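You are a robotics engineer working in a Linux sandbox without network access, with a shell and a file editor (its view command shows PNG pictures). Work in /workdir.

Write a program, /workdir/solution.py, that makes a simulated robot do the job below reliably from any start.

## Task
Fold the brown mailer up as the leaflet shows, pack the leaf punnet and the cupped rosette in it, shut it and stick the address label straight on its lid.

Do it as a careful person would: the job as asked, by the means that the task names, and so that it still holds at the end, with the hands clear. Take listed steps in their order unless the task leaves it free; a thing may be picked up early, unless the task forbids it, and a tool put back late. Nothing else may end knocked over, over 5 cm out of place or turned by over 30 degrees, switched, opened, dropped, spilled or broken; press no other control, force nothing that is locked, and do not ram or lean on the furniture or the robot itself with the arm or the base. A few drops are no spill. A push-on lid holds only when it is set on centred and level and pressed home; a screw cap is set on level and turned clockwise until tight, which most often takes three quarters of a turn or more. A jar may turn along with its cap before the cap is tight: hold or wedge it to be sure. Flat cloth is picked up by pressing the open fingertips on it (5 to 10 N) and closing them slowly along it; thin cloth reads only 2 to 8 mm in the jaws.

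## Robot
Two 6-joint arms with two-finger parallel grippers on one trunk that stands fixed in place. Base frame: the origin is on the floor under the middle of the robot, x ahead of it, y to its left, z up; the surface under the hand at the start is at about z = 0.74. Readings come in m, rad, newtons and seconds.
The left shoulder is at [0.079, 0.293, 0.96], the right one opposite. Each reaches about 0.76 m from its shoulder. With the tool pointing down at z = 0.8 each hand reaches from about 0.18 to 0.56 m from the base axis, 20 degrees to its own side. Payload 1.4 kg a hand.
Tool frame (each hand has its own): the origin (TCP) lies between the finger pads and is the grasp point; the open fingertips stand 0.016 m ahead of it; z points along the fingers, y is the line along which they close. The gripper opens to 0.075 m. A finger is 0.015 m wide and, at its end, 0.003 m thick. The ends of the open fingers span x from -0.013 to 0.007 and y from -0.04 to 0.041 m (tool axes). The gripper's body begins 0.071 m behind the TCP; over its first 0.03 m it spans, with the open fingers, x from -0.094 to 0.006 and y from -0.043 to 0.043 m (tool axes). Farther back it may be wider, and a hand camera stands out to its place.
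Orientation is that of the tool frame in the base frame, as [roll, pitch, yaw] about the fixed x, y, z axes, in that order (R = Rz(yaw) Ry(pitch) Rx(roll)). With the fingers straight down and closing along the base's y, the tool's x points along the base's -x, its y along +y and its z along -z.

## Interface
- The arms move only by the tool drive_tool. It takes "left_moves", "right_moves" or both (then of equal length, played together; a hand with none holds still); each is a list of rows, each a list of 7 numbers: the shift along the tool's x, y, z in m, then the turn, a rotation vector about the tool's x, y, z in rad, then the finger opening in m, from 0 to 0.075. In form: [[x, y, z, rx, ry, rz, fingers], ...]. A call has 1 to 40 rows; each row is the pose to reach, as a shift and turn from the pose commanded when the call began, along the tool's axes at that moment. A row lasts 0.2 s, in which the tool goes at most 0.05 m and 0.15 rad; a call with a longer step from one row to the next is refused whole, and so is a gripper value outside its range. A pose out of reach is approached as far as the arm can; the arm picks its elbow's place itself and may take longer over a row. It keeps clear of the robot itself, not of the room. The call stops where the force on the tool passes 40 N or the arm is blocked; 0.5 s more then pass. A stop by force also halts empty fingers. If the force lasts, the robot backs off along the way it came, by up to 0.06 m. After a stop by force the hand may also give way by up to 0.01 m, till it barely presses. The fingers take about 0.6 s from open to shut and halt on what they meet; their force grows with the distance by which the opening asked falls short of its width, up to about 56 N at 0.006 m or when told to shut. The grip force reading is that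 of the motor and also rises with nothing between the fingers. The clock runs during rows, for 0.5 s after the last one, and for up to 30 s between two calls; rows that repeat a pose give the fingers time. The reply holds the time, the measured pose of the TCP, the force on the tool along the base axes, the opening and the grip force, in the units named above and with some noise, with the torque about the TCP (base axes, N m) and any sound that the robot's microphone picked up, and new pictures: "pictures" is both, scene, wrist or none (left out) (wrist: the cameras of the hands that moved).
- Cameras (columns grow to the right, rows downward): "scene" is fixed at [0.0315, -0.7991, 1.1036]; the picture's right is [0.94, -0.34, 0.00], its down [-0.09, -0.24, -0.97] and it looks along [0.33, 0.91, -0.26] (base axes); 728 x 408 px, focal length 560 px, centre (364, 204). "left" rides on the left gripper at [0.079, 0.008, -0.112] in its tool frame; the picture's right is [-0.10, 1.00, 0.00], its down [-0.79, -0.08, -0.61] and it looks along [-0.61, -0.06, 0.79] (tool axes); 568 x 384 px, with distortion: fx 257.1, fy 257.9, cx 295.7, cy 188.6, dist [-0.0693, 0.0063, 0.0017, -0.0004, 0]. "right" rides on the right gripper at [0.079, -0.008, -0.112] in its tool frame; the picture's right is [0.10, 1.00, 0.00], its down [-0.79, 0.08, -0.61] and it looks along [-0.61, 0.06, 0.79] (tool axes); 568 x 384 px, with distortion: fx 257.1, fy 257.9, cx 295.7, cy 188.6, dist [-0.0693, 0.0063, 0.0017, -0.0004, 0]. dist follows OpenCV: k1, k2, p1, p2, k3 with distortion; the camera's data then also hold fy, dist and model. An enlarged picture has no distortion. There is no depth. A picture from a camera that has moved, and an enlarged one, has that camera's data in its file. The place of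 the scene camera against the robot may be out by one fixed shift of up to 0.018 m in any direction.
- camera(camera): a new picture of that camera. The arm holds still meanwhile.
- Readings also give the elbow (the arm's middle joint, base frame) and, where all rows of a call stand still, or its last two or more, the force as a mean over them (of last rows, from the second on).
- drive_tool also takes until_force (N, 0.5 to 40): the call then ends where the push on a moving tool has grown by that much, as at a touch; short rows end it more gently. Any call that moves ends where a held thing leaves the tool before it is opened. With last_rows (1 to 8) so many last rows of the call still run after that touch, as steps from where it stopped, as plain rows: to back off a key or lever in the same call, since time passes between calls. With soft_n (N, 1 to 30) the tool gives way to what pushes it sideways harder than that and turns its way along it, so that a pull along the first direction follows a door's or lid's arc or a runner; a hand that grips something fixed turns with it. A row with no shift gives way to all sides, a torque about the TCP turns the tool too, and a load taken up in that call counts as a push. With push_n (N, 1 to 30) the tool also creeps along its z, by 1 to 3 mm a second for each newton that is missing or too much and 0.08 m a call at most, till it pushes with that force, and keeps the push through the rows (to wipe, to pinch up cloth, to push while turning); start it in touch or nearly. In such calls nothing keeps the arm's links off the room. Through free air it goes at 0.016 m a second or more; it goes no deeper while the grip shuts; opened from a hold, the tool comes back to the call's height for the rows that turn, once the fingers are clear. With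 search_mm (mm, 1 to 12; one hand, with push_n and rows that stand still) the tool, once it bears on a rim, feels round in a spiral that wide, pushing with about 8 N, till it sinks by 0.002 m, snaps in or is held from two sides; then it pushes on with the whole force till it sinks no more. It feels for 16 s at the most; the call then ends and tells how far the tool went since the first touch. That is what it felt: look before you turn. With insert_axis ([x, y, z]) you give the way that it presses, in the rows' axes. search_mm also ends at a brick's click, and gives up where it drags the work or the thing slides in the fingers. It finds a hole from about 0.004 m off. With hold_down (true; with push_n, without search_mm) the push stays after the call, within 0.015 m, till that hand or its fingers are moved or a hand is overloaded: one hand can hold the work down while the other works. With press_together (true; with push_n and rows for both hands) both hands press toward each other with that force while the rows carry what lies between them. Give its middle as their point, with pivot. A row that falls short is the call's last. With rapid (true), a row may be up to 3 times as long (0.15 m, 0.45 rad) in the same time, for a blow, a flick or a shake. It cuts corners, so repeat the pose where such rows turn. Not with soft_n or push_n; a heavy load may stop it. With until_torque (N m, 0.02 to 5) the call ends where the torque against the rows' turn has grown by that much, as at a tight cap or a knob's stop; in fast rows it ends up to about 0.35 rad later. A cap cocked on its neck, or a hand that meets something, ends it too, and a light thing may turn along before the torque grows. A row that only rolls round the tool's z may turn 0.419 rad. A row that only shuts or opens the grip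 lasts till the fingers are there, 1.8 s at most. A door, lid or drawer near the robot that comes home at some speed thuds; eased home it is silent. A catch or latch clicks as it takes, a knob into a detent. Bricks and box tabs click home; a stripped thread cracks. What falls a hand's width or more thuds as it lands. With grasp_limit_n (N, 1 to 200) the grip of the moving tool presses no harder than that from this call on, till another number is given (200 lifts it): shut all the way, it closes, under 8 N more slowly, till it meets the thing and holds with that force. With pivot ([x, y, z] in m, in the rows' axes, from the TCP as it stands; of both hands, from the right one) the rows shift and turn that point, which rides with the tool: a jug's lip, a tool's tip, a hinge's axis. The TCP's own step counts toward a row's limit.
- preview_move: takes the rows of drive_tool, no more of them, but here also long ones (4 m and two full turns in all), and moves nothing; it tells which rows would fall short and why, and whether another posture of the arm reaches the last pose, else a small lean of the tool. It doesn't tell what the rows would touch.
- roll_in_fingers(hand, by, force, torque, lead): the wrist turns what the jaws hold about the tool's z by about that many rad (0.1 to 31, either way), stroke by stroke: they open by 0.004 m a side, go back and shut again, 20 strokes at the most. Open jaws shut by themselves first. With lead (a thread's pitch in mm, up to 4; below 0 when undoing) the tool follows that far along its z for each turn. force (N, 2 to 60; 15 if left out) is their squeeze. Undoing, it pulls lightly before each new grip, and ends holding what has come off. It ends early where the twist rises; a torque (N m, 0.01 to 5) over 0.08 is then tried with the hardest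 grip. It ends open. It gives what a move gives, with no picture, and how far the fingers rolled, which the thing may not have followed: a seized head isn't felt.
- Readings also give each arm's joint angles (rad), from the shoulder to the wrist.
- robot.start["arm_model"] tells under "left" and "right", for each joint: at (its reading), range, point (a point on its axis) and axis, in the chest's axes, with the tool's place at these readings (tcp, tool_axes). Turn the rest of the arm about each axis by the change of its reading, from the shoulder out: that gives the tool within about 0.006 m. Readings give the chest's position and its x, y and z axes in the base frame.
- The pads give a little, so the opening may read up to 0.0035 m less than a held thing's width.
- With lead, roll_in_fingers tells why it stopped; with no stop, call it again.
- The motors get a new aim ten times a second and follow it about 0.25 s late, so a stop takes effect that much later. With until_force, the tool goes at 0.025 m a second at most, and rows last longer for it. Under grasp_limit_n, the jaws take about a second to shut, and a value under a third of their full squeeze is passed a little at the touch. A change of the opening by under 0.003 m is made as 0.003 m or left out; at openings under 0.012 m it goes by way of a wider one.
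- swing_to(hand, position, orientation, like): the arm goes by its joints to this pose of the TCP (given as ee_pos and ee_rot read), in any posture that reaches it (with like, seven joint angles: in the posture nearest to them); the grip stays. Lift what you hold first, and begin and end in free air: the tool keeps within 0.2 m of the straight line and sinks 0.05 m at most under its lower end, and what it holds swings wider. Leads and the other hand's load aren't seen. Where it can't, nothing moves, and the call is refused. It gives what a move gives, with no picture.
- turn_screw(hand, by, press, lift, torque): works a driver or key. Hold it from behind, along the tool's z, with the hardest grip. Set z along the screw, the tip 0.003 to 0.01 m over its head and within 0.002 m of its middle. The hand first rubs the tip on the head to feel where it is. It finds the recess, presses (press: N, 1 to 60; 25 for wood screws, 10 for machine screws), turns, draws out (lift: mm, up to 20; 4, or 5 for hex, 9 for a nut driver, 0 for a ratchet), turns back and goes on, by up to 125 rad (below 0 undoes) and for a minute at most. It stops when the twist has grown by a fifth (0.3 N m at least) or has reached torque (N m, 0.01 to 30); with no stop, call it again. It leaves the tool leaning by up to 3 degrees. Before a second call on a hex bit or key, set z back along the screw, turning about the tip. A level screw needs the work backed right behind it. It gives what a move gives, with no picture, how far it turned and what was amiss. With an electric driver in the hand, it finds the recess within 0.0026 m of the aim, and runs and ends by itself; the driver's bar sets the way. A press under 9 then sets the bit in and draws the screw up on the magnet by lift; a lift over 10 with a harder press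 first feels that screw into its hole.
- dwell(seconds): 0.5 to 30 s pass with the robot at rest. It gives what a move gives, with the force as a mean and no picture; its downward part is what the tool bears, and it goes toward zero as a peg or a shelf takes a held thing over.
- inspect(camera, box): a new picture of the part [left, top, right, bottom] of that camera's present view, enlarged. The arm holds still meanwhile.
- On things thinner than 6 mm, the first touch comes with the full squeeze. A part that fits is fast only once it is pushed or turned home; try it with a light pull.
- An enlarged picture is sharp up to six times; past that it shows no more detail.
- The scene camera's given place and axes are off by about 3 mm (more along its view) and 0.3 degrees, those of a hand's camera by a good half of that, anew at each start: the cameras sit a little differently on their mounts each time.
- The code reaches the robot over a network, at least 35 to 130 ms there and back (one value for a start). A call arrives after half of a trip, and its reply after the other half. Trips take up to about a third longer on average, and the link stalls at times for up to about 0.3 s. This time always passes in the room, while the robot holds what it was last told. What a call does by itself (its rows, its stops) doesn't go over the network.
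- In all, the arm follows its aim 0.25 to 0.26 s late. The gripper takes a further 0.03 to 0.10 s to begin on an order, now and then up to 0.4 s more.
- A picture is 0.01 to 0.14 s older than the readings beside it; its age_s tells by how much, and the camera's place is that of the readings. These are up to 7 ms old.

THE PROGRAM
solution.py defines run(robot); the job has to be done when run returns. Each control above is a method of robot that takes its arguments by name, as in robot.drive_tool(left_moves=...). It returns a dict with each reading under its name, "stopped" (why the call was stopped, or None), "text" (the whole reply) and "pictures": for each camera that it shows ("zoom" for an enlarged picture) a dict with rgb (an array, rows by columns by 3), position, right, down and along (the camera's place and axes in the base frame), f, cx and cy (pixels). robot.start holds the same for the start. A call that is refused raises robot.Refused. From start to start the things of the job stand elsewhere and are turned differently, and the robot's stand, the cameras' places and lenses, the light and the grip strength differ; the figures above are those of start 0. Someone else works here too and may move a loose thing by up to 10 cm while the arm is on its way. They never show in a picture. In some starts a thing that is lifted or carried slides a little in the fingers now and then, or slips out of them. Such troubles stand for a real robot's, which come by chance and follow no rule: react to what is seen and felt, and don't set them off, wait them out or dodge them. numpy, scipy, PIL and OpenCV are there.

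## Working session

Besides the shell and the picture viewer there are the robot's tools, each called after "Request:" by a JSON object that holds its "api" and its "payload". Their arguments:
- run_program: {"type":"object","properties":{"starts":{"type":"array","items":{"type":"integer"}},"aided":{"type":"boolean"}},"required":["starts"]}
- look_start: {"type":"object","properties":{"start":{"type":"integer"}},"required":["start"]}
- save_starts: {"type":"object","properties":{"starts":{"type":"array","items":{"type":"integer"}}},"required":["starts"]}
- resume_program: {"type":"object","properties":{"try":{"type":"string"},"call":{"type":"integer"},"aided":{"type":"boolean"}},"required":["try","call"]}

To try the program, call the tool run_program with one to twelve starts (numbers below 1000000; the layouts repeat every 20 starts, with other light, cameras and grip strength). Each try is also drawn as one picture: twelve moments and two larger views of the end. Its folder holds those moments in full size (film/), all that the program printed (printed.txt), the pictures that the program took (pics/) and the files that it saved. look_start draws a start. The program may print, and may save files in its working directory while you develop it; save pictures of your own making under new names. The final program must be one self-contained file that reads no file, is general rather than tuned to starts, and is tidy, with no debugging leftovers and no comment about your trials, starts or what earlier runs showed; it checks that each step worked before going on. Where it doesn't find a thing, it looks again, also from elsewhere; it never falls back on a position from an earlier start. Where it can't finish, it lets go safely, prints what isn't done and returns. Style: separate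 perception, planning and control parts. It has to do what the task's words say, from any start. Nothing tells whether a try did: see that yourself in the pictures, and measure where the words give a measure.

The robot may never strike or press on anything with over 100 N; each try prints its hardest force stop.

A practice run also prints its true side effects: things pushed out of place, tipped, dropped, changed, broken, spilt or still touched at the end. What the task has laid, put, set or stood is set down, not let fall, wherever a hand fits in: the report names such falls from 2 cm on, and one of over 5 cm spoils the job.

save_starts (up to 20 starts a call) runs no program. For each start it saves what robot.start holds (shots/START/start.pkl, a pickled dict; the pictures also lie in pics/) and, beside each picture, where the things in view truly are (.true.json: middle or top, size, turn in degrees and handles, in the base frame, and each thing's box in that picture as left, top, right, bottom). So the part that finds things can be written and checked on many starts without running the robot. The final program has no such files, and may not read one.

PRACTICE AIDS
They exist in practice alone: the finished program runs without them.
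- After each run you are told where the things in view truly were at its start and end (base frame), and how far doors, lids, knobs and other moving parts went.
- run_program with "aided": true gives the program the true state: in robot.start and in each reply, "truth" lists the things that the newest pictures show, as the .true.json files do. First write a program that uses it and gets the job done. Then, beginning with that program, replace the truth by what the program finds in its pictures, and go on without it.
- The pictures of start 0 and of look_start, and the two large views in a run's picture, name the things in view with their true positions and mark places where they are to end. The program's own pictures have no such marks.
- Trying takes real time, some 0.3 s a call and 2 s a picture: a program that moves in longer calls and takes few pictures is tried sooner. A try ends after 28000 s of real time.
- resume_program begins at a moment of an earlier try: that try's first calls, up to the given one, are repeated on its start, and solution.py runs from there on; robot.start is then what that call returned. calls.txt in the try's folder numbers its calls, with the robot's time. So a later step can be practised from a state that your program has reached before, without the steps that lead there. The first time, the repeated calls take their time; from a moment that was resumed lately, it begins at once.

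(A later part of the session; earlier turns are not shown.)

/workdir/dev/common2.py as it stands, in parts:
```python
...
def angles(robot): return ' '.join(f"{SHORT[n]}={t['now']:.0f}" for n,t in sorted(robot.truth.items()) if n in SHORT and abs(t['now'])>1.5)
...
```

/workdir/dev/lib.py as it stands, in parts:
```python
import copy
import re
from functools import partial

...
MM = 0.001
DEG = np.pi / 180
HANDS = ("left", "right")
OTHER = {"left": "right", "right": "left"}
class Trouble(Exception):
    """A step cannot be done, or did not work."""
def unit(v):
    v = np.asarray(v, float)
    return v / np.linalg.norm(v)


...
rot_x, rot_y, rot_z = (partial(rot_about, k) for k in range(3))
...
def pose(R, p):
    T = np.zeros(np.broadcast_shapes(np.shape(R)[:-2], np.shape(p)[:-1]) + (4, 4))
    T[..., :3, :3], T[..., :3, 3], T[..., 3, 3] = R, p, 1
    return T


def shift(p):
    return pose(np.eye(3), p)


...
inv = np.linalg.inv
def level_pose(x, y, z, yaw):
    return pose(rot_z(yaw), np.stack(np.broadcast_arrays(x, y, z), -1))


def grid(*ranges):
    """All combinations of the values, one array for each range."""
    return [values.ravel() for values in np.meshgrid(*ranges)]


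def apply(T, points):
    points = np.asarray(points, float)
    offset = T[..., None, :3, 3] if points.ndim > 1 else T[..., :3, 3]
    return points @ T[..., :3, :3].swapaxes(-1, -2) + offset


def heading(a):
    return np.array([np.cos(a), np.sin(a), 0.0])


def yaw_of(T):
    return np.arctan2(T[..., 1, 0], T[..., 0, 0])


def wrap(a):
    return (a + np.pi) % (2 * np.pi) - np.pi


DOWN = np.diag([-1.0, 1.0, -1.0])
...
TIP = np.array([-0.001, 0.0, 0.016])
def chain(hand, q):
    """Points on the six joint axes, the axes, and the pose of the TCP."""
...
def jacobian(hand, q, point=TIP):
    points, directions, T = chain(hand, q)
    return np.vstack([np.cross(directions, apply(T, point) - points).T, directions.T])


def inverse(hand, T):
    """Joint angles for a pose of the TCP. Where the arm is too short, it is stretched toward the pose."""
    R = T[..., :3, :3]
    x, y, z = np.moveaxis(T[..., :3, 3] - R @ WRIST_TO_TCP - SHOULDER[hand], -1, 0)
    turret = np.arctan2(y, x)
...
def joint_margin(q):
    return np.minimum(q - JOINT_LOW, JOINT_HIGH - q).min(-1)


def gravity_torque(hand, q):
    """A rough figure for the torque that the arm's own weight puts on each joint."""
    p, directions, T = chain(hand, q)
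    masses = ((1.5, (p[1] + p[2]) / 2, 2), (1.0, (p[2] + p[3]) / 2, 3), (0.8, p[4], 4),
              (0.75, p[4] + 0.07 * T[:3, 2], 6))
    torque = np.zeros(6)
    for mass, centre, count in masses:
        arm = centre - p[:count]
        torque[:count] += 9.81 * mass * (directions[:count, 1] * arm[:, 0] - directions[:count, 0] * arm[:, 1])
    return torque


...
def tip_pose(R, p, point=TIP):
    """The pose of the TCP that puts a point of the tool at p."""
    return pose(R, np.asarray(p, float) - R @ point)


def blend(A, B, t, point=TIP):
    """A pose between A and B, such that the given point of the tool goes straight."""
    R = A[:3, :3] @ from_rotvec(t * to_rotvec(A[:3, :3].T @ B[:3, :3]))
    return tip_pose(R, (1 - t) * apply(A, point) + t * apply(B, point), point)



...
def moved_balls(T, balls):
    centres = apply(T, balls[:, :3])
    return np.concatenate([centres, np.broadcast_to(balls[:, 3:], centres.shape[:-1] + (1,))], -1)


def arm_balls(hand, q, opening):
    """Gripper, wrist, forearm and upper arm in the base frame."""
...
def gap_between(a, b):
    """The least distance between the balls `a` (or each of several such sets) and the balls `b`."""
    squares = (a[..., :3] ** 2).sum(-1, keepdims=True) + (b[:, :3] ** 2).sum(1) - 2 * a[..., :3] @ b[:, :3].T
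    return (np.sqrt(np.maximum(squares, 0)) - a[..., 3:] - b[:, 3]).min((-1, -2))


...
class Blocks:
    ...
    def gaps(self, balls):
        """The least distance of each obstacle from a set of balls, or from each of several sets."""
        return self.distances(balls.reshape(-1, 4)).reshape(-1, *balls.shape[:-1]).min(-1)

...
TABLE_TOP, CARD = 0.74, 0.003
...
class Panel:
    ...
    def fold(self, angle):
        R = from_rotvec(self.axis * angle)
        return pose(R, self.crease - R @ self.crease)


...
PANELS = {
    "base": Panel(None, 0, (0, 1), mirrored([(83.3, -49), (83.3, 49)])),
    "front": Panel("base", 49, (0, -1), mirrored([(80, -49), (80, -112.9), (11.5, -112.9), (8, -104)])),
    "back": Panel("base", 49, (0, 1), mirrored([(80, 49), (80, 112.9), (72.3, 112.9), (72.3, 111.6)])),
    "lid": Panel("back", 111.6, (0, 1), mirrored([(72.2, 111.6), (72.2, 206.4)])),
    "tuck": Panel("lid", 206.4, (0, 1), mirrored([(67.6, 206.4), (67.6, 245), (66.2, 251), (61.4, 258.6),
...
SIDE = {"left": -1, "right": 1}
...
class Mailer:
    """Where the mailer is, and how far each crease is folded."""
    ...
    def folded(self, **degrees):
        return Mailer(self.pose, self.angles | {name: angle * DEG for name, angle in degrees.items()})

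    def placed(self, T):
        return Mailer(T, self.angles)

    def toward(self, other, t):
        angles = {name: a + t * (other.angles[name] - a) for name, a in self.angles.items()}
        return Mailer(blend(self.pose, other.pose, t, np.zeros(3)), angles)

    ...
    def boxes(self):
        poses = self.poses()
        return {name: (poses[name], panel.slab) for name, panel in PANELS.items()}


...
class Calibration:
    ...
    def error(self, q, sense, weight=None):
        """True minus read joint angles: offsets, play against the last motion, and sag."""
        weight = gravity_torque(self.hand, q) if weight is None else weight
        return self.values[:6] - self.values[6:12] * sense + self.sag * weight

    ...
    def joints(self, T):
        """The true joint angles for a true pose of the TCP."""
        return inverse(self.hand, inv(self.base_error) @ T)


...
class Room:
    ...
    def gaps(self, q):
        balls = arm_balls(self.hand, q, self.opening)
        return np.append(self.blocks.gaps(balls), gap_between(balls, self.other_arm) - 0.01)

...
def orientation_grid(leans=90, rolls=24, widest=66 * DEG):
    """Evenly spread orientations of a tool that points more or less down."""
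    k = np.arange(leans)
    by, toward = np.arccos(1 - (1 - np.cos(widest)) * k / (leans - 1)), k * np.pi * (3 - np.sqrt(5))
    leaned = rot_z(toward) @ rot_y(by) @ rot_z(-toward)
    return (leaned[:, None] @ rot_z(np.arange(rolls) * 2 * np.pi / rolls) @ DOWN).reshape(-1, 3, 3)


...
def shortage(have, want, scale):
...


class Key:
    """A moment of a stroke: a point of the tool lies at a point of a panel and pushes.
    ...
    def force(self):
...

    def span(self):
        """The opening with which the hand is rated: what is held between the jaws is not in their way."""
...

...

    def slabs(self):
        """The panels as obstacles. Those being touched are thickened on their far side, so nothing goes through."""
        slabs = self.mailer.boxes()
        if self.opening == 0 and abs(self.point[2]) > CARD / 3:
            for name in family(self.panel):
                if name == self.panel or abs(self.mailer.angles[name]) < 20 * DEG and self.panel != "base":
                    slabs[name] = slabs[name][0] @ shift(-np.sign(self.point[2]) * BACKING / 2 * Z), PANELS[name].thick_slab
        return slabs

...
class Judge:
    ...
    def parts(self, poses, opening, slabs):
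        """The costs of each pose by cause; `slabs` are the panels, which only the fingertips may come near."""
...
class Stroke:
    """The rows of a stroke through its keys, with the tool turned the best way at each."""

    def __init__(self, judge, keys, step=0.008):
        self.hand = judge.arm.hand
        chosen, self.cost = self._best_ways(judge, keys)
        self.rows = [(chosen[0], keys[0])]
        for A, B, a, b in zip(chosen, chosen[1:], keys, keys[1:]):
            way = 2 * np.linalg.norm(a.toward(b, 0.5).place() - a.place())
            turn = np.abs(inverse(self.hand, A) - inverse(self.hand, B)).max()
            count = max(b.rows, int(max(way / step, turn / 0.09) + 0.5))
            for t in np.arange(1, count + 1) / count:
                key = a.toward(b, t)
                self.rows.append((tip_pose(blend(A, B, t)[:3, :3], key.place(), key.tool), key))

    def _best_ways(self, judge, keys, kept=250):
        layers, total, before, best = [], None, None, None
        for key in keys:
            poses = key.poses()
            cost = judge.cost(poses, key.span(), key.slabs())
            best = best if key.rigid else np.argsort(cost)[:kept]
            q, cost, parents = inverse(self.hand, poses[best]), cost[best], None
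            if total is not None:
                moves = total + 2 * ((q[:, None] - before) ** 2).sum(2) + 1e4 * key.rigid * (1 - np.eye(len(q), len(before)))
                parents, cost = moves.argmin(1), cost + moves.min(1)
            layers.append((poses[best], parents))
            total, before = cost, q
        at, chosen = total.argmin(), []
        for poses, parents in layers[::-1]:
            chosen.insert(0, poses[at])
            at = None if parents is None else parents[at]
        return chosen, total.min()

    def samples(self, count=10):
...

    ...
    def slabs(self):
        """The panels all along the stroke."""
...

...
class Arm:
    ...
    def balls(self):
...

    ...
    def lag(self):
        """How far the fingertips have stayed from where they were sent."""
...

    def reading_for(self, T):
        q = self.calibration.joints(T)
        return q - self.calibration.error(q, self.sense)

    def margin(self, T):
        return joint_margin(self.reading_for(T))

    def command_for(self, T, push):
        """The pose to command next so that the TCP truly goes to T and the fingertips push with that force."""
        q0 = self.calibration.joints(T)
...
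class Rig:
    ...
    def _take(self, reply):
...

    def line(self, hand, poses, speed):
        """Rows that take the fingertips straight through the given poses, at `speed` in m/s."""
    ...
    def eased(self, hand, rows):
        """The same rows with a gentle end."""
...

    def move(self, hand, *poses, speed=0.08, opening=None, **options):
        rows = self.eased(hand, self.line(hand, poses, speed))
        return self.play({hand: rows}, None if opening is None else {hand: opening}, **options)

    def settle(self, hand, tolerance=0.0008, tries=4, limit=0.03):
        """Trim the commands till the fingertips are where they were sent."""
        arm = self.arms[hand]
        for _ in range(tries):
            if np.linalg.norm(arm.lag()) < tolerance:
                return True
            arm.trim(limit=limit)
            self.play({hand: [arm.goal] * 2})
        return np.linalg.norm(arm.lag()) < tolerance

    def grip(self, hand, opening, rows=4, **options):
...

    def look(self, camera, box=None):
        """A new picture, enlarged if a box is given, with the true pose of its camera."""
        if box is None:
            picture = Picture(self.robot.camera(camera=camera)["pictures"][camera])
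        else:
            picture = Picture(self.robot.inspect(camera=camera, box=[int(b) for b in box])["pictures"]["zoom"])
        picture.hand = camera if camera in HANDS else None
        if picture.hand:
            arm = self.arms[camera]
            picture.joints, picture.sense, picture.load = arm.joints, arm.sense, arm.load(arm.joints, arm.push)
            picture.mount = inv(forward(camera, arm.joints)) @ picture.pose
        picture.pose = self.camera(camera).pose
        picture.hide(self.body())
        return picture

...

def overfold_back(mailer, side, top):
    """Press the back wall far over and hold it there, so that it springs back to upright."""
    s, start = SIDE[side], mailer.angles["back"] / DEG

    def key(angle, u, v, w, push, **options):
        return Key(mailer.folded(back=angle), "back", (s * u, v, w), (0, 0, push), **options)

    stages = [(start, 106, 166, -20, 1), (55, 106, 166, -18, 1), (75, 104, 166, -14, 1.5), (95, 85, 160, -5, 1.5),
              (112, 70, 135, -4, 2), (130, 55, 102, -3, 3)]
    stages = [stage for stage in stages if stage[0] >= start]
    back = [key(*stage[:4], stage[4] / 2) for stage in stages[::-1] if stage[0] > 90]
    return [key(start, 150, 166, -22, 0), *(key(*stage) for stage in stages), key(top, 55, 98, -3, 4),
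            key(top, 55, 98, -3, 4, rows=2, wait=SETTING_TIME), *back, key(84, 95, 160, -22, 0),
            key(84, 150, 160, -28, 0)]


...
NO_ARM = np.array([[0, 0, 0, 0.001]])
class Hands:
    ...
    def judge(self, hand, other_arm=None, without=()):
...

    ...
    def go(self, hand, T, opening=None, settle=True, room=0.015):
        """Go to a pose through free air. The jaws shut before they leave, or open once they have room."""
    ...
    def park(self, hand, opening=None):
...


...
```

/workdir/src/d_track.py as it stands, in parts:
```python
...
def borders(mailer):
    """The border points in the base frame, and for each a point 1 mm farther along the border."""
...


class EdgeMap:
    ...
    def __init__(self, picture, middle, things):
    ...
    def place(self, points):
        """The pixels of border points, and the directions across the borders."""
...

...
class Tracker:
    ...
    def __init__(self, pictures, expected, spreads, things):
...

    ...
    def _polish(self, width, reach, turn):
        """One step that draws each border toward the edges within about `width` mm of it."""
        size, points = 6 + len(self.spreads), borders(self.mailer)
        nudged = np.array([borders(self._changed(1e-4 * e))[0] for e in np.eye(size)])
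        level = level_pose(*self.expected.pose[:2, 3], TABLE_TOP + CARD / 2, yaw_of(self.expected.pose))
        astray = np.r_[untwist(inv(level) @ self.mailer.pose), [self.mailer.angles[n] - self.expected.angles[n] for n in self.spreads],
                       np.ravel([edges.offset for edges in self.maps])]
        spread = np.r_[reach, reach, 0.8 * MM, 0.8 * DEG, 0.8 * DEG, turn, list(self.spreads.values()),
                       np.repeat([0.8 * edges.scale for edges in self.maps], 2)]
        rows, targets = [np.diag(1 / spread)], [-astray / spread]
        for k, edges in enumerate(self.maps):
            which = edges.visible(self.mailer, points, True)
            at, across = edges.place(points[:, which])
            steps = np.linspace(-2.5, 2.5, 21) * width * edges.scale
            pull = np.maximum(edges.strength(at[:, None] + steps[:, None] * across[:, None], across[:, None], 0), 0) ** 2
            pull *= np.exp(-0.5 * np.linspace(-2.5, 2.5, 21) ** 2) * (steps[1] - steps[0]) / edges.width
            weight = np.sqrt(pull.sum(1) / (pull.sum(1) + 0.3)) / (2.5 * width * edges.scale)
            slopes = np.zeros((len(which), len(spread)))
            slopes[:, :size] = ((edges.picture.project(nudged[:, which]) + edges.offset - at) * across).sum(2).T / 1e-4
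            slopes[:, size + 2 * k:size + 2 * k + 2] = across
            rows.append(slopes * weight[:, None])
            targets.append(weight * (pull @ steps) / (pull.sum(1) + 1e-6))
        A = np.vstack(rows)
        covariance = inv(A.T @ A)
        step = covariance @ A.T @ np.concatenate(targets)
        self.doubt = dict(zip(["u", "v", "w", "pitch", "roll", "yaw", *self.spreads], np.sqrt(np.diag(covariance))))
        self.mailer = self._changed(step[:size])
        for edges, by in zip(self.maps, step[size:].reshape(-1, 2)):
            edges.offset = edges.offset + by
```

```bash
cd /workdir; python3 - <<'E'
p='src/g_folds.py'; s=open(p).read()
s=s.replace('''def overfold_back(mailer, side, top):''','''BOTH_TIPS = (rot_z(np.arange(0, 360, 15) * DEG)[:, None] @ rot_y(np.arange(-45, 46, 9) * DEG) @ DOWN).reshape(-1, 3, 3)


def edge_way(side, trace, lean, bow):
    """The pads stand along the heading `trace` and lean across it; given for the right hand."""
    R = rot_z(trace * DEG) @ rot_x(lean * DEG) @ DOWN @ rot_y(-bow * DEG)
    return np.diag([SIDE[side], 1, 1]) @ R @ np.diag([1, SIDE[side], 1])


def hold_down(mailer, panel, u, v, opening):
    """Press a panel on the table with both fingertips."""
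    def key(w, push=0, **options):
        return Key(mailer, panel, (u, v, w), (0, 0, -push), opening, BOTH_TIPS, **options)

    return [key(55), key(1.5, rows=10, rigid=True), key(1.5, 24, rows=4, rigid=True), key(1.5, 24, rigid=True)]


def scoop_back(mailer, side):
    """Raise the back of the flat blank: a pad pushes on the edge of the wing, lifts it by friction and slips under."""
    s = SIDE[side]
    inward = heading(252 * DEG) * [s, 1, 1]

    def key(angle, way, pinch, lift, deep, rows, above=0, stop=True, **options):
        return Key(mailer.folded(back=angle), side + " wing", [92 * s, 194.5, above - 1.2] + deep * inward,
                   pinch * inward + lift * Z, 75, edge_way(side, *way), (-5.2, -s * 37.5, 0), rows, stop, **options)

    first = (182, 10, 0)
    keys = [key(0, first, 0, 0, -8, 1, 25), key(0, first, 0, 0, -8, 4, 5, settle=True), key(0, first, 0, -2, -8, 4),
            key(0, first, 6, -1, 0, 6, stop=False), key(0, first, 6, -1, 0, 2), key(8, first, 6, 1, 0, 7),
            key(8, (180, 12, 30), 6, 1, 0, 8), key(8, (148, 22, 30), 5, 1, 0, 8), key(16, (148, 22, 30), 3.5, 1.5, 0, 4),
            key(30, (148, 22, 30), 3, 1.5, 3, 6), key(50, (160, 20, 30), 2, 1, 10, 7), key(75, (170, 20, 30), 0, 1, 25, 8),
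            key(100, (180, 10, 25), 0, 1, 25, 8), key(75, (170, 20, 30), 0, 0.5, 25, 6, stop=False),
            key(50, (160, 20, 30), 0, 0, 10, 6, stop=False), key(34, (155, 20, 30), 0, 0, 0, 5, stop=False)]
    away = key(34, (155, 20, 30), 0, 0, 0, 6, 25)
    away.point[0] += s * 70 * MM
    return keys + [away]


def rocked(mailer):
    """The blank with its raised back pressed flat, so that its front stands off the table."""
    angle = min(mailer.angles["back"] - 3 * DEG, 28 * DEG)
    return Mailer(mailer.pose @ PANELS["back"].fold(-angle), mailer.angles | {"back": angle})


def rock(mailer, side):
    """Rock the blank: one fingertip presses just behind the back crease, and the base comes up against the other."""
    s, blank, behind = SIDE[side], rocked(mailer), 14
    angle = blank.angles["back"]
    ahead = np.sqrt(77.5 ** 2 - (behind * np.sin(angle)) ** 2) - behind * np.cos(angle)
    way = edge_way(side, 180, np.arctan2(ahead * np.sin(angle), behind + ahead * np.cos(angle)) / DEG, 42)

    def key(w, push=0, **options):
        return Key(blank, "back", (45 * s, 49 + behind, w), (0, 0, -push), 75, way, (4, -s * 38.7, 0), **options)

    return [key(47), key(1.5, rows=10), key(1.5, 24, rows=4), key(1.5, 24)]


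def sweep_front(mailer, side):
    """Fold the front wall of the rocked blank by its edge."""
    s, blank, start = SIDE[side], rocked(mailer), mailer.angles["front"] / DEG

    def key(angle, pinch, lift, opening, rows, point=(45, -112.9, -1.5), way=(180, -12, 20), up=22, **options):
        return Key(blank.folded(front=angle), "front", np.multiply(point, (s, 1, 1)), (0, pinch, lift), opening,
                   edge_way(side, *way), (0, s * opening / 2, -up), rows, **options)

    top = partial(key, 100, 0, 3.5, 24, way=(180, -5, 25), up=18)
    return [key(start, 0, 0, 50, 1, (45, -140, 23)), key(start, 0, 0, 50, 5, (45, -124, -8), settle=True),
            key(start, 3, 1, 50, 5), key(start, 3, 2, 50, 2, stop=True), key(max(start, 30), 2.5, 3.5, 50, 6, stop=True),
            key(70, 0, 3.5, 36, 6), top(5), top(1, stop=True), key(70, 0, 1, 36, 5), key(30, 0, 0, 50, 6),
            key(30, 0, 0, 50, 6, (55, -165, 19))]


def overfold_back(mailer, side, top):''')
open(p,'w').write(s)

p='src/e_stroke.py'; s=open(p).read()
s=s.replace('''    def __init__(self, judge, keys, step=0.008):
        self.hand = judge.arm.hand
        chosen, self.cost = self._best_ways(judge, keys)
''','''    def __init__(self, judge, keys, first_cost=None, step=0.008):
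        self.hand = judge.arm.hand
        chosen, self.cost = self._best_ways(judge, keys, first_cost)
''')
s=s.replace('''    def _best_ways(self, judge, keys, kept=250):''','''    def _best_ways(self, judge, keys, first_cost, kept=250):''')
s=s.replace('''            cost = judge.cost(poses, key.span(), key.slabs())
''','''            cost = first_cost if total is None and first_cost is not None else judge.cost(poses, key.span(), key.slabs())
''')
s=s.replace('''                self.rows.append((tip_pose(blend(A, B, t)[:3, :3], key.place(), key.tool), key))
''','''                self.rows.append((tip_pose(blend(A, B, t)[:3, :3], key.place(), key.tool), key))
        self.cost += 100 * (judge.arm.margin(np.array([T for T, _ in self.rows])).min() < 0.01)
''')
a=s.index("    def slabs(self):\n        \"\"\"The panels all along the stroke.")
s=s[:a]+'''    def parts(self):
        """The rows from one stop to the next."""
        ends = [k + 1 for k, (_, key) in enumerate(self.rows[:-1]) if k and key.stop]
        return [self.rows[a:b] for a, b in zip([0] + ends, ends + [None])]


# ======================================================================
# Planning: where the mailer should lie for the next strokes, and how to drag it there
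# ======================================================================

SITES = level_pose(*grid(np.arange(0.26, 0.45, 0.015), np.arange(-0.12, 0.121, 0.02), TABLE_TOP + CARD / 2,
                         np.arange(-115, -64, 5) * DEG))
UPRIGHT = orientation_grid(14, 12, 36 * DEG)


def crowding(mailer, sites, things):
    """The cost of the mailer's nearness to the things, at each site."""
    points = apply(inv(mailer.pose), borders(mailer)[0, ::7])
    tilt = inv(level_pose(*mailer.pose[:2, 3], TABLE_TOP + CARD / 2, yaw_of(mailer.pose))) @ mailer.pose
    return shortage(things.gaps(moved_balls(sites @ tilt, np.pad(points, ((0, 0), (0, 1))))), 14 * MM, 5 * MM).sum(0)


def choose_site(mailer, strokes, usual, judges, bother):
    """The best site for strokes planned at the usual one, and its cost; any move costs `bother` more."""
    here = level_pose(*mailer.pose[:2, 3], TABLE_TOP + CARD / 2, yaw_of(mailer.pose))
    sites, things = np.concatenate([[here], SITES]), judges["left"].things
    cost = 6 * np.linalg.norm(sites[:, :2, 3] - here[:2, 3], axis=1) + np.abs(wrap(yaw_of(sites) - yaw_of(here)))
    cost[1:] += bother
    for count, kept in ((2, 300), (5, 60)):
        more = np.zeros(len(sites))
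        for stroke in strokes:
            for T, key in stroke.samples(count):
                more += judges[stroke.hand].cost(sites @ inv(usual) @ T, key.opening, {}) * 3 / count
                more += crowding(key.mailer, sites @ inv(usual) @ shift(key.mailer.pose[:3, 3] * [1, 1, 0] - usual[:3, 3] * [1, 1, 0]) @ usual, things) / count
        best = np.r_[0, 1 + np.argsort((cost + more)[1:])[:kept]]
        sites, cost, more = sites[best], cost[best], more[best]
    ways = np.array([blend(here, site, t, np.zeros(3)) for site in sites for t in np.linspace(0, 1, 7)])
    on_the_way = crowding(mailer, ways, things).reshape(len(sites), -1)
    cost += more + 3 * np.maximum(on_the_way.max(1) - np.maximum(on_the_way[:, 0], 4), 0)
    return sites[cost.argmin()], cost.min()


def drag_holds(mailer, goal, judges):
    """For each hand, a pose in the mailer's frame at which its fingertip can press and take the blank to the goal."""
    stages = [mailer.toward(mailer.placed(goal), t) for t in (0, 0.5, 1)]
    spots = [(45, 0), (115, 0), (180, 0)] + [(45, 80), (45, 160)] * bool(mailer.angles["back"] < 4 * DEG)
    options = {}
    for hand in HANDS:
        holds = np.concatenate([tip_pose(UPRIGHT, np.array([SIDE[hand] * u, v, 1.5]) * MM) for u, v in spots])
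        cost = sum(judges[hand].cost(stage.pose @ holds, 0, stage.boxes())
                   + shortage(apply(stage.pose @ holds, TIP)[:, 0], 0.28, 0.01) for stage in stages)
        best = np.argsort(cost.reshape(len(spots), -1))[:, :3] + len(UPRIGHT) * np.arange(len(spots))[:, None]
        options[hand] = [(holds[k], cost[k], [arm_balls(hand, inverse(hand, stage.pose @ holds[k]), 0) for stage in stages])
                         for k in best.ravel()]

    def pair_cost(pair):
        (A, cost_a, balls_a), (B, cost_b, balls_b) = pair
        gap = min(map(gap_between, balls_a, balls_b))
        return cost_a + cost_b + shortage(gap, 0.04, 0.004) + shortage(np.linalg.norm(A[:3, 3] - B[:3, 3]), 0.22, 0.05)

    pair = min(itertools.product(*options.values()), key=pair_cost)
    if pair_cost(pair) > 100:
        raise Trouble("the hands cannot both reach the blank to drag it")
    return {hand: option[0] for hand, option in zip(HANDS, pair)}
'''
s=s.replace('''    points = apply(inv(mailer.pose), borders(mailer)[0, ::7])
    tilt = inv(level_pose(*mailer.pose[:2, 3], TABLE_TOP + CARD / 2, yaw_of(mailer.pose))) @ mailer.pose
    return shortage(things.gaps(moved_balls(sites @ tilt, np.pad(points, ((0, 0), (0, 1))))), 14 * MM, 5 * MM).sum(0)
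''','''    points = np.pad(borders(mailer)[0, ::7], ((0, 0), (0, 1)))
    return shortage(things.gaps(moved_balls(moves, points)), 14 * MM, 5 * MM).sum(0)
''').replace('def crowding(mailer, sites, things):\n    """The cost of the mailer\'s nearness to the things, at each site."""','def crowding(mailer, moves, things):\n    """The cost of the mailer\'s nearness to the things, after each of the moves."""')
s=s.replace("crowding(key.mailer, sites @ inv(usual) @ shift(key.mailer.pose[:3, 3] * [1, 1, 0] - usual[:3, 3] * [1, 1, 0]) @ usual, things) / count","crowding(key.mailer, sites @ inv(usual), things) / count").replace("crowding(mailer, ways, things)","crowding(mailer, ways @ inv(here), things)")
s=s.replace("here = level_pose(*mailer.pose[:2, 3], TABLE_TOP + CARD / 2, yaw_of(mailer.pose))","here = mailer.site()")
open(p,'w').write(s)
p='src/a_geom.py'; s=open(p).read(); s=s.replace("import copy\n","import copy\nimport itertools\n")
s=s.replace('''    p, directions, T = chain(hand, q)
    masses = ((1.5, (p[1] + p[2]) / 2, 2), (1.0, (p[2] + p[3]) / 2, 3), (0.8, p[4], 4),
              (0.75, p[4] + 0.07 * T[:3, 2], 6))
    torque = np.zeros(6)
    for mass, centre, count in masses:
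        arm = centre - p[:count]
        torque[:count] += 9.81 * mass * (directions[:count, 1] * arm[:, 0] - directions[:count, 0] * arm[:, 1])
    return torque
''','''    points, directions, T = chain(hand, q)
    p, torque = np.moveaxis(points, -2, 0), np.zeros(np.shape(q))
    for mass, centre, count in ((1.5, (p[1] + p[2]) / 2, 2), (1.0, (p[2] + p[3]) / 2, 3), (0.8, p[4], 4),
                                (0.75, p[4] + 0.07 * T[..., :3, 2], 6)):
        lever = centre[..., None, :] - points
        torque[..., :count] += 9.81 * mass * (directions[..., 1] * lever[..., 0] - directions[..., 0] * lever[..., 1])[..., :count]
    return torque
''')
open(p,'w').write(s)
p='src/b_box.py'; s=open(p).read()
s=s.replace('''    def toward(self, other, t):''','''    def site(self):
        """Its pose without any tilt."""
        return level_pose(*self.pose[:2, 3], TABLE_TOP + CARD / 2, yaw_of(self.pose))

    def degrees(self, name):
        return self.angles[name] / DEG

    def toward(self, other, t):''')
open(p,'w').write(s)
p='src/d_track.py'; s=open(p).read()
s=s.replace("        level = level_pose(*self.expected.pose[:2, 3], TABLE_TOP + CARD / 2, yaw_of(self.expected.pose))\n","").replace("inv(level) @","inv(self.expected.site()) @")
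open(p,'w').write(s)
E
cat >> src/k_hands.py <<'E'

    def plan(self, hand, keys, other_arm=None, without=(), onward=False):
        """A stroke through the keys; `onward`, it starts as the hand now stands."""
        arm, first_cost = self.rig[hand], None
        if onward:
            mailer = self.scene.mailer
            here = Key(mailer, "base", apply(inv(mailer.pose) @ arm.goal, keys[0].tool) / MM, arm.push @ mailer.pose[:3, :3],
                       arm.opening / MM)
            here.tool, here.ways = keys[0].tool, arm.goal[None, :3, :3]
            keys, first_cost = [here, *keys], np.zeros(1)
        return Stroke(self.judge(hand, other_arm, without), keys, first_cost)

    def follow(self, stroke, approach=True, braced=False, parts=slice(None)):
        """Carry out a stroke; `braced`, the other hand pushes back as hard as this one does sideways."""
        hand, other = stroke.hand, OTHER[stroke.hand]
        if stroke.cost > 100:
            raise Trouble(f"the {hand} hand has no room for its next stroke")
        if approach:
            self.go(hand, stroke.rows[0][0], stroke.rows[0][1].opening)
        for rows in stroke.parts()[parts]:
            poses, keys = zip(*rows)
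            pushes, last = np.array([key.force() for key in keys]), keys[-1]
            self.play({hand: poses} | ({other: [self.rig[other].goal]} if braced else {}),
                      {hand: [key.opening for key in keys]}, {hand: pushes, other: pushes * [-1, -1, 0]})
            self.scene.mailer = last.mailer
            if last.settle:
                self.rig.settle(hand)
            if last.insist:
                self.insist(hand)
            if last.wait:
                self.rig.dwell(last.wait)

    def do(self, hand, keys, onward=False, **options):
        self.follow(self.plan(hand, keys, onward=onward), not onward, **options)

    def play(self, *rows, **options):
        if not self.rig.play(*rows, **options):
            raise Trouble("a move was stopped: " + str(self.rig.reply["stopped"]))

    def insist(self, hand):
        """Push harder, against the other hand, till the stroke has got where it was meant to."""
        arm, other = self.rig[hand], self.rig[OTHER[hand]]
        way = unit(arm.push * [1, 1, 0])
        for _ in range(6):
            short = (other.lag() - arm.lag()) @ way
            if short < 0.006:
                return
            push = arm.push + way * min(1.5, 0.4 + 50 * short)
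            self.play({h: [self.rig[h].goal] * 4 for h in HANDS}, None, {hand: push, other.hand: push * [-1, -1, 0]})

    def move(self, hand, *poses, speed=0.04, push=None, **options):
        """Take the fingertips straight through the poses."""
        rows = self.rig.eased(hand, self.rig.line(hand, poses, speed))
        self.play({hand: rows}, None, None if push is None else {hand: push}, **options)

    def press(self, hand, force):
        """Change gradually to a downward push of that force."""
        arm = self.rig[hand]
        self.play({hand: [arm.goal] * 5}, None, {hand: arm.push + np.outer([0.25, 0.5, 0.75, 1], -force * Z - arm.push)})

    def lift(self, hand, height):
        """Ease off and rise."""
        arm = self.rig[hand]
        rows = [arm.goal] * 3 + self.rig.line(hand, [shift(height * Z) @ arm.goal], 0.06)
        self.play({hand: rows}, None, {hand: np.outer([0.6, 0.3, 0], arm.push)})

    def let_go(self, hand, opening, back):
        """Ease off, open the jaws and draw them back along the fingers."""
        self.press(hand, 0)
        self.rig.grip(hand, opening, grasp_limit_n=200)
        self.move(hand, self.rig[hand].goal @ shift(-back * Z), speed=0.06)

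    def drag(self, goal, force=13):
        """Press the blank with a fingertip of each hand and slide it to the goal."""
        start = self.scene.mailer.site()
        holds = drag_holds(self.scene.mailer, goal, {hand: self.judge(hand, NO_ARM) for hand in HANDS})
        above = {hand: shift(0.03 * Z) @ start @ holds[hand] for hand in HANDS}
        if gap_between(arm_balls("left", inverse("left", above["left"]), 0), self.rig["right"].balls()) < 0.05:
            self.park("right")
        for hand in HANDS:
            self.go(hand, above[hand], 0.0)
        self.play({h: self.rig.eased(h, self.rig.line(h, [shift(1.5 * MM * Z) @ start @ holds[h]], 0.04)) for h in HANDS})
        self.play({h: [start @ holds[h]] * 3 for h in HANDS}, None, {h: np.outer([0.4, 0.8, 1], -force * Z) for h in HANDS})
        ways = {h: apply(goal @ holds[h], TIP) - apply(start @ holds[h], TIP) for h in HANDS}
        count = int(max(map(np.linalg.norm, ways.values())) / 0.008) + 3
        stages = [blend(start, goal, min(k / count, 1), np.zeros(3)) for k in range(1, count + 3)]
        self.play({h: [stage @ holds[h] for stage in stages] for h in HANDS}, None,
                  {h: force * (0.42 * ways[h] / (np.linalg.norm(ways[h]) + 0.002) - Z) for h in HANDS})
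        self.scene.mailer = self.scene.mailer.placed(goal)
        ends = {h: shift(self.rig[h].lag() * [1, 1, 0]) @ self.rig[h].goal for h in HANDS}
        self.play({h: [shift(z * MM * Z) @ ends[h] for z in (0, 0, 0, 4, 12, 30, 50, 60)] for h in HANDS}, None,
                  {h: np.outer([1, 0.5, 0], -force * Z) for h in HANDS})
E
python3 - <<'E'
p='/workdir/src/f_ctl.py'; s=open(p).read()
a=s.index("    def move(self, hand, *poses"); b=s.index("    def settle(self")
s=s[:a]+s[b:]
s=s.replace('''    def look(self, camera''','''    def dwell(self, seconds):
        self._take(self.robot.dwell(seconds=seconds))

    def look(self, camera''')
s=s.replace("    def margin(self, T):\n        return joint_margin(self.reading_for(T))\n","").replace('''    def reading_for(self, T):
        q = self.calibration.joints(T)
        return q - self.calibration.error(q, self.sense)

''','''    def margin(self, T):
        """How far the joints' readings would be from their limits at a pose."""
        q = self.calibration.joints(T)
        return joint_margin(q - self.calibration.error(q, 0))
''')
open(p,'w').write(s)
E
cd dev; python3 build.py; python3 - <<'E'
from lib import *
R=rot_x(-.3)@rot_y(42*DEG)@rot_z(np.pi)@DOWN; print(abs(R-edge_way('right',180,.3/DEG,42)).max(), abs(R-edge_way('right',180,.3/DEG,-42)).max())
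R=rot_x(-.3)@rot_y(-42*DEG)@DOWN; print(abs(R-edge_way('left',180,.3/DEG,42)).max())
E
grep -n "def margin" -B3 -A6 ../src/f_ctl.py
```

```text
8.326672684688674e-17 1.3382612127177165
1.1699497735163436e-16
48-        """How far the fingertips have stayed from where they were sent."""
49-        return self.tip() - apply(self.goal, TIP)
50-
51:    def margin(self, T):
52-        """How far the joints' readings would be from their limits at a pose."""
53-        q = self.calibration.joints(T)
54-        return joint_margin(q - self.calibration.error(q, 0))
55-
56-    def command_for(self, T, push):
57-        """The pose to command next so that the TCP truly goes to T and the fingertips push with that force."""
```

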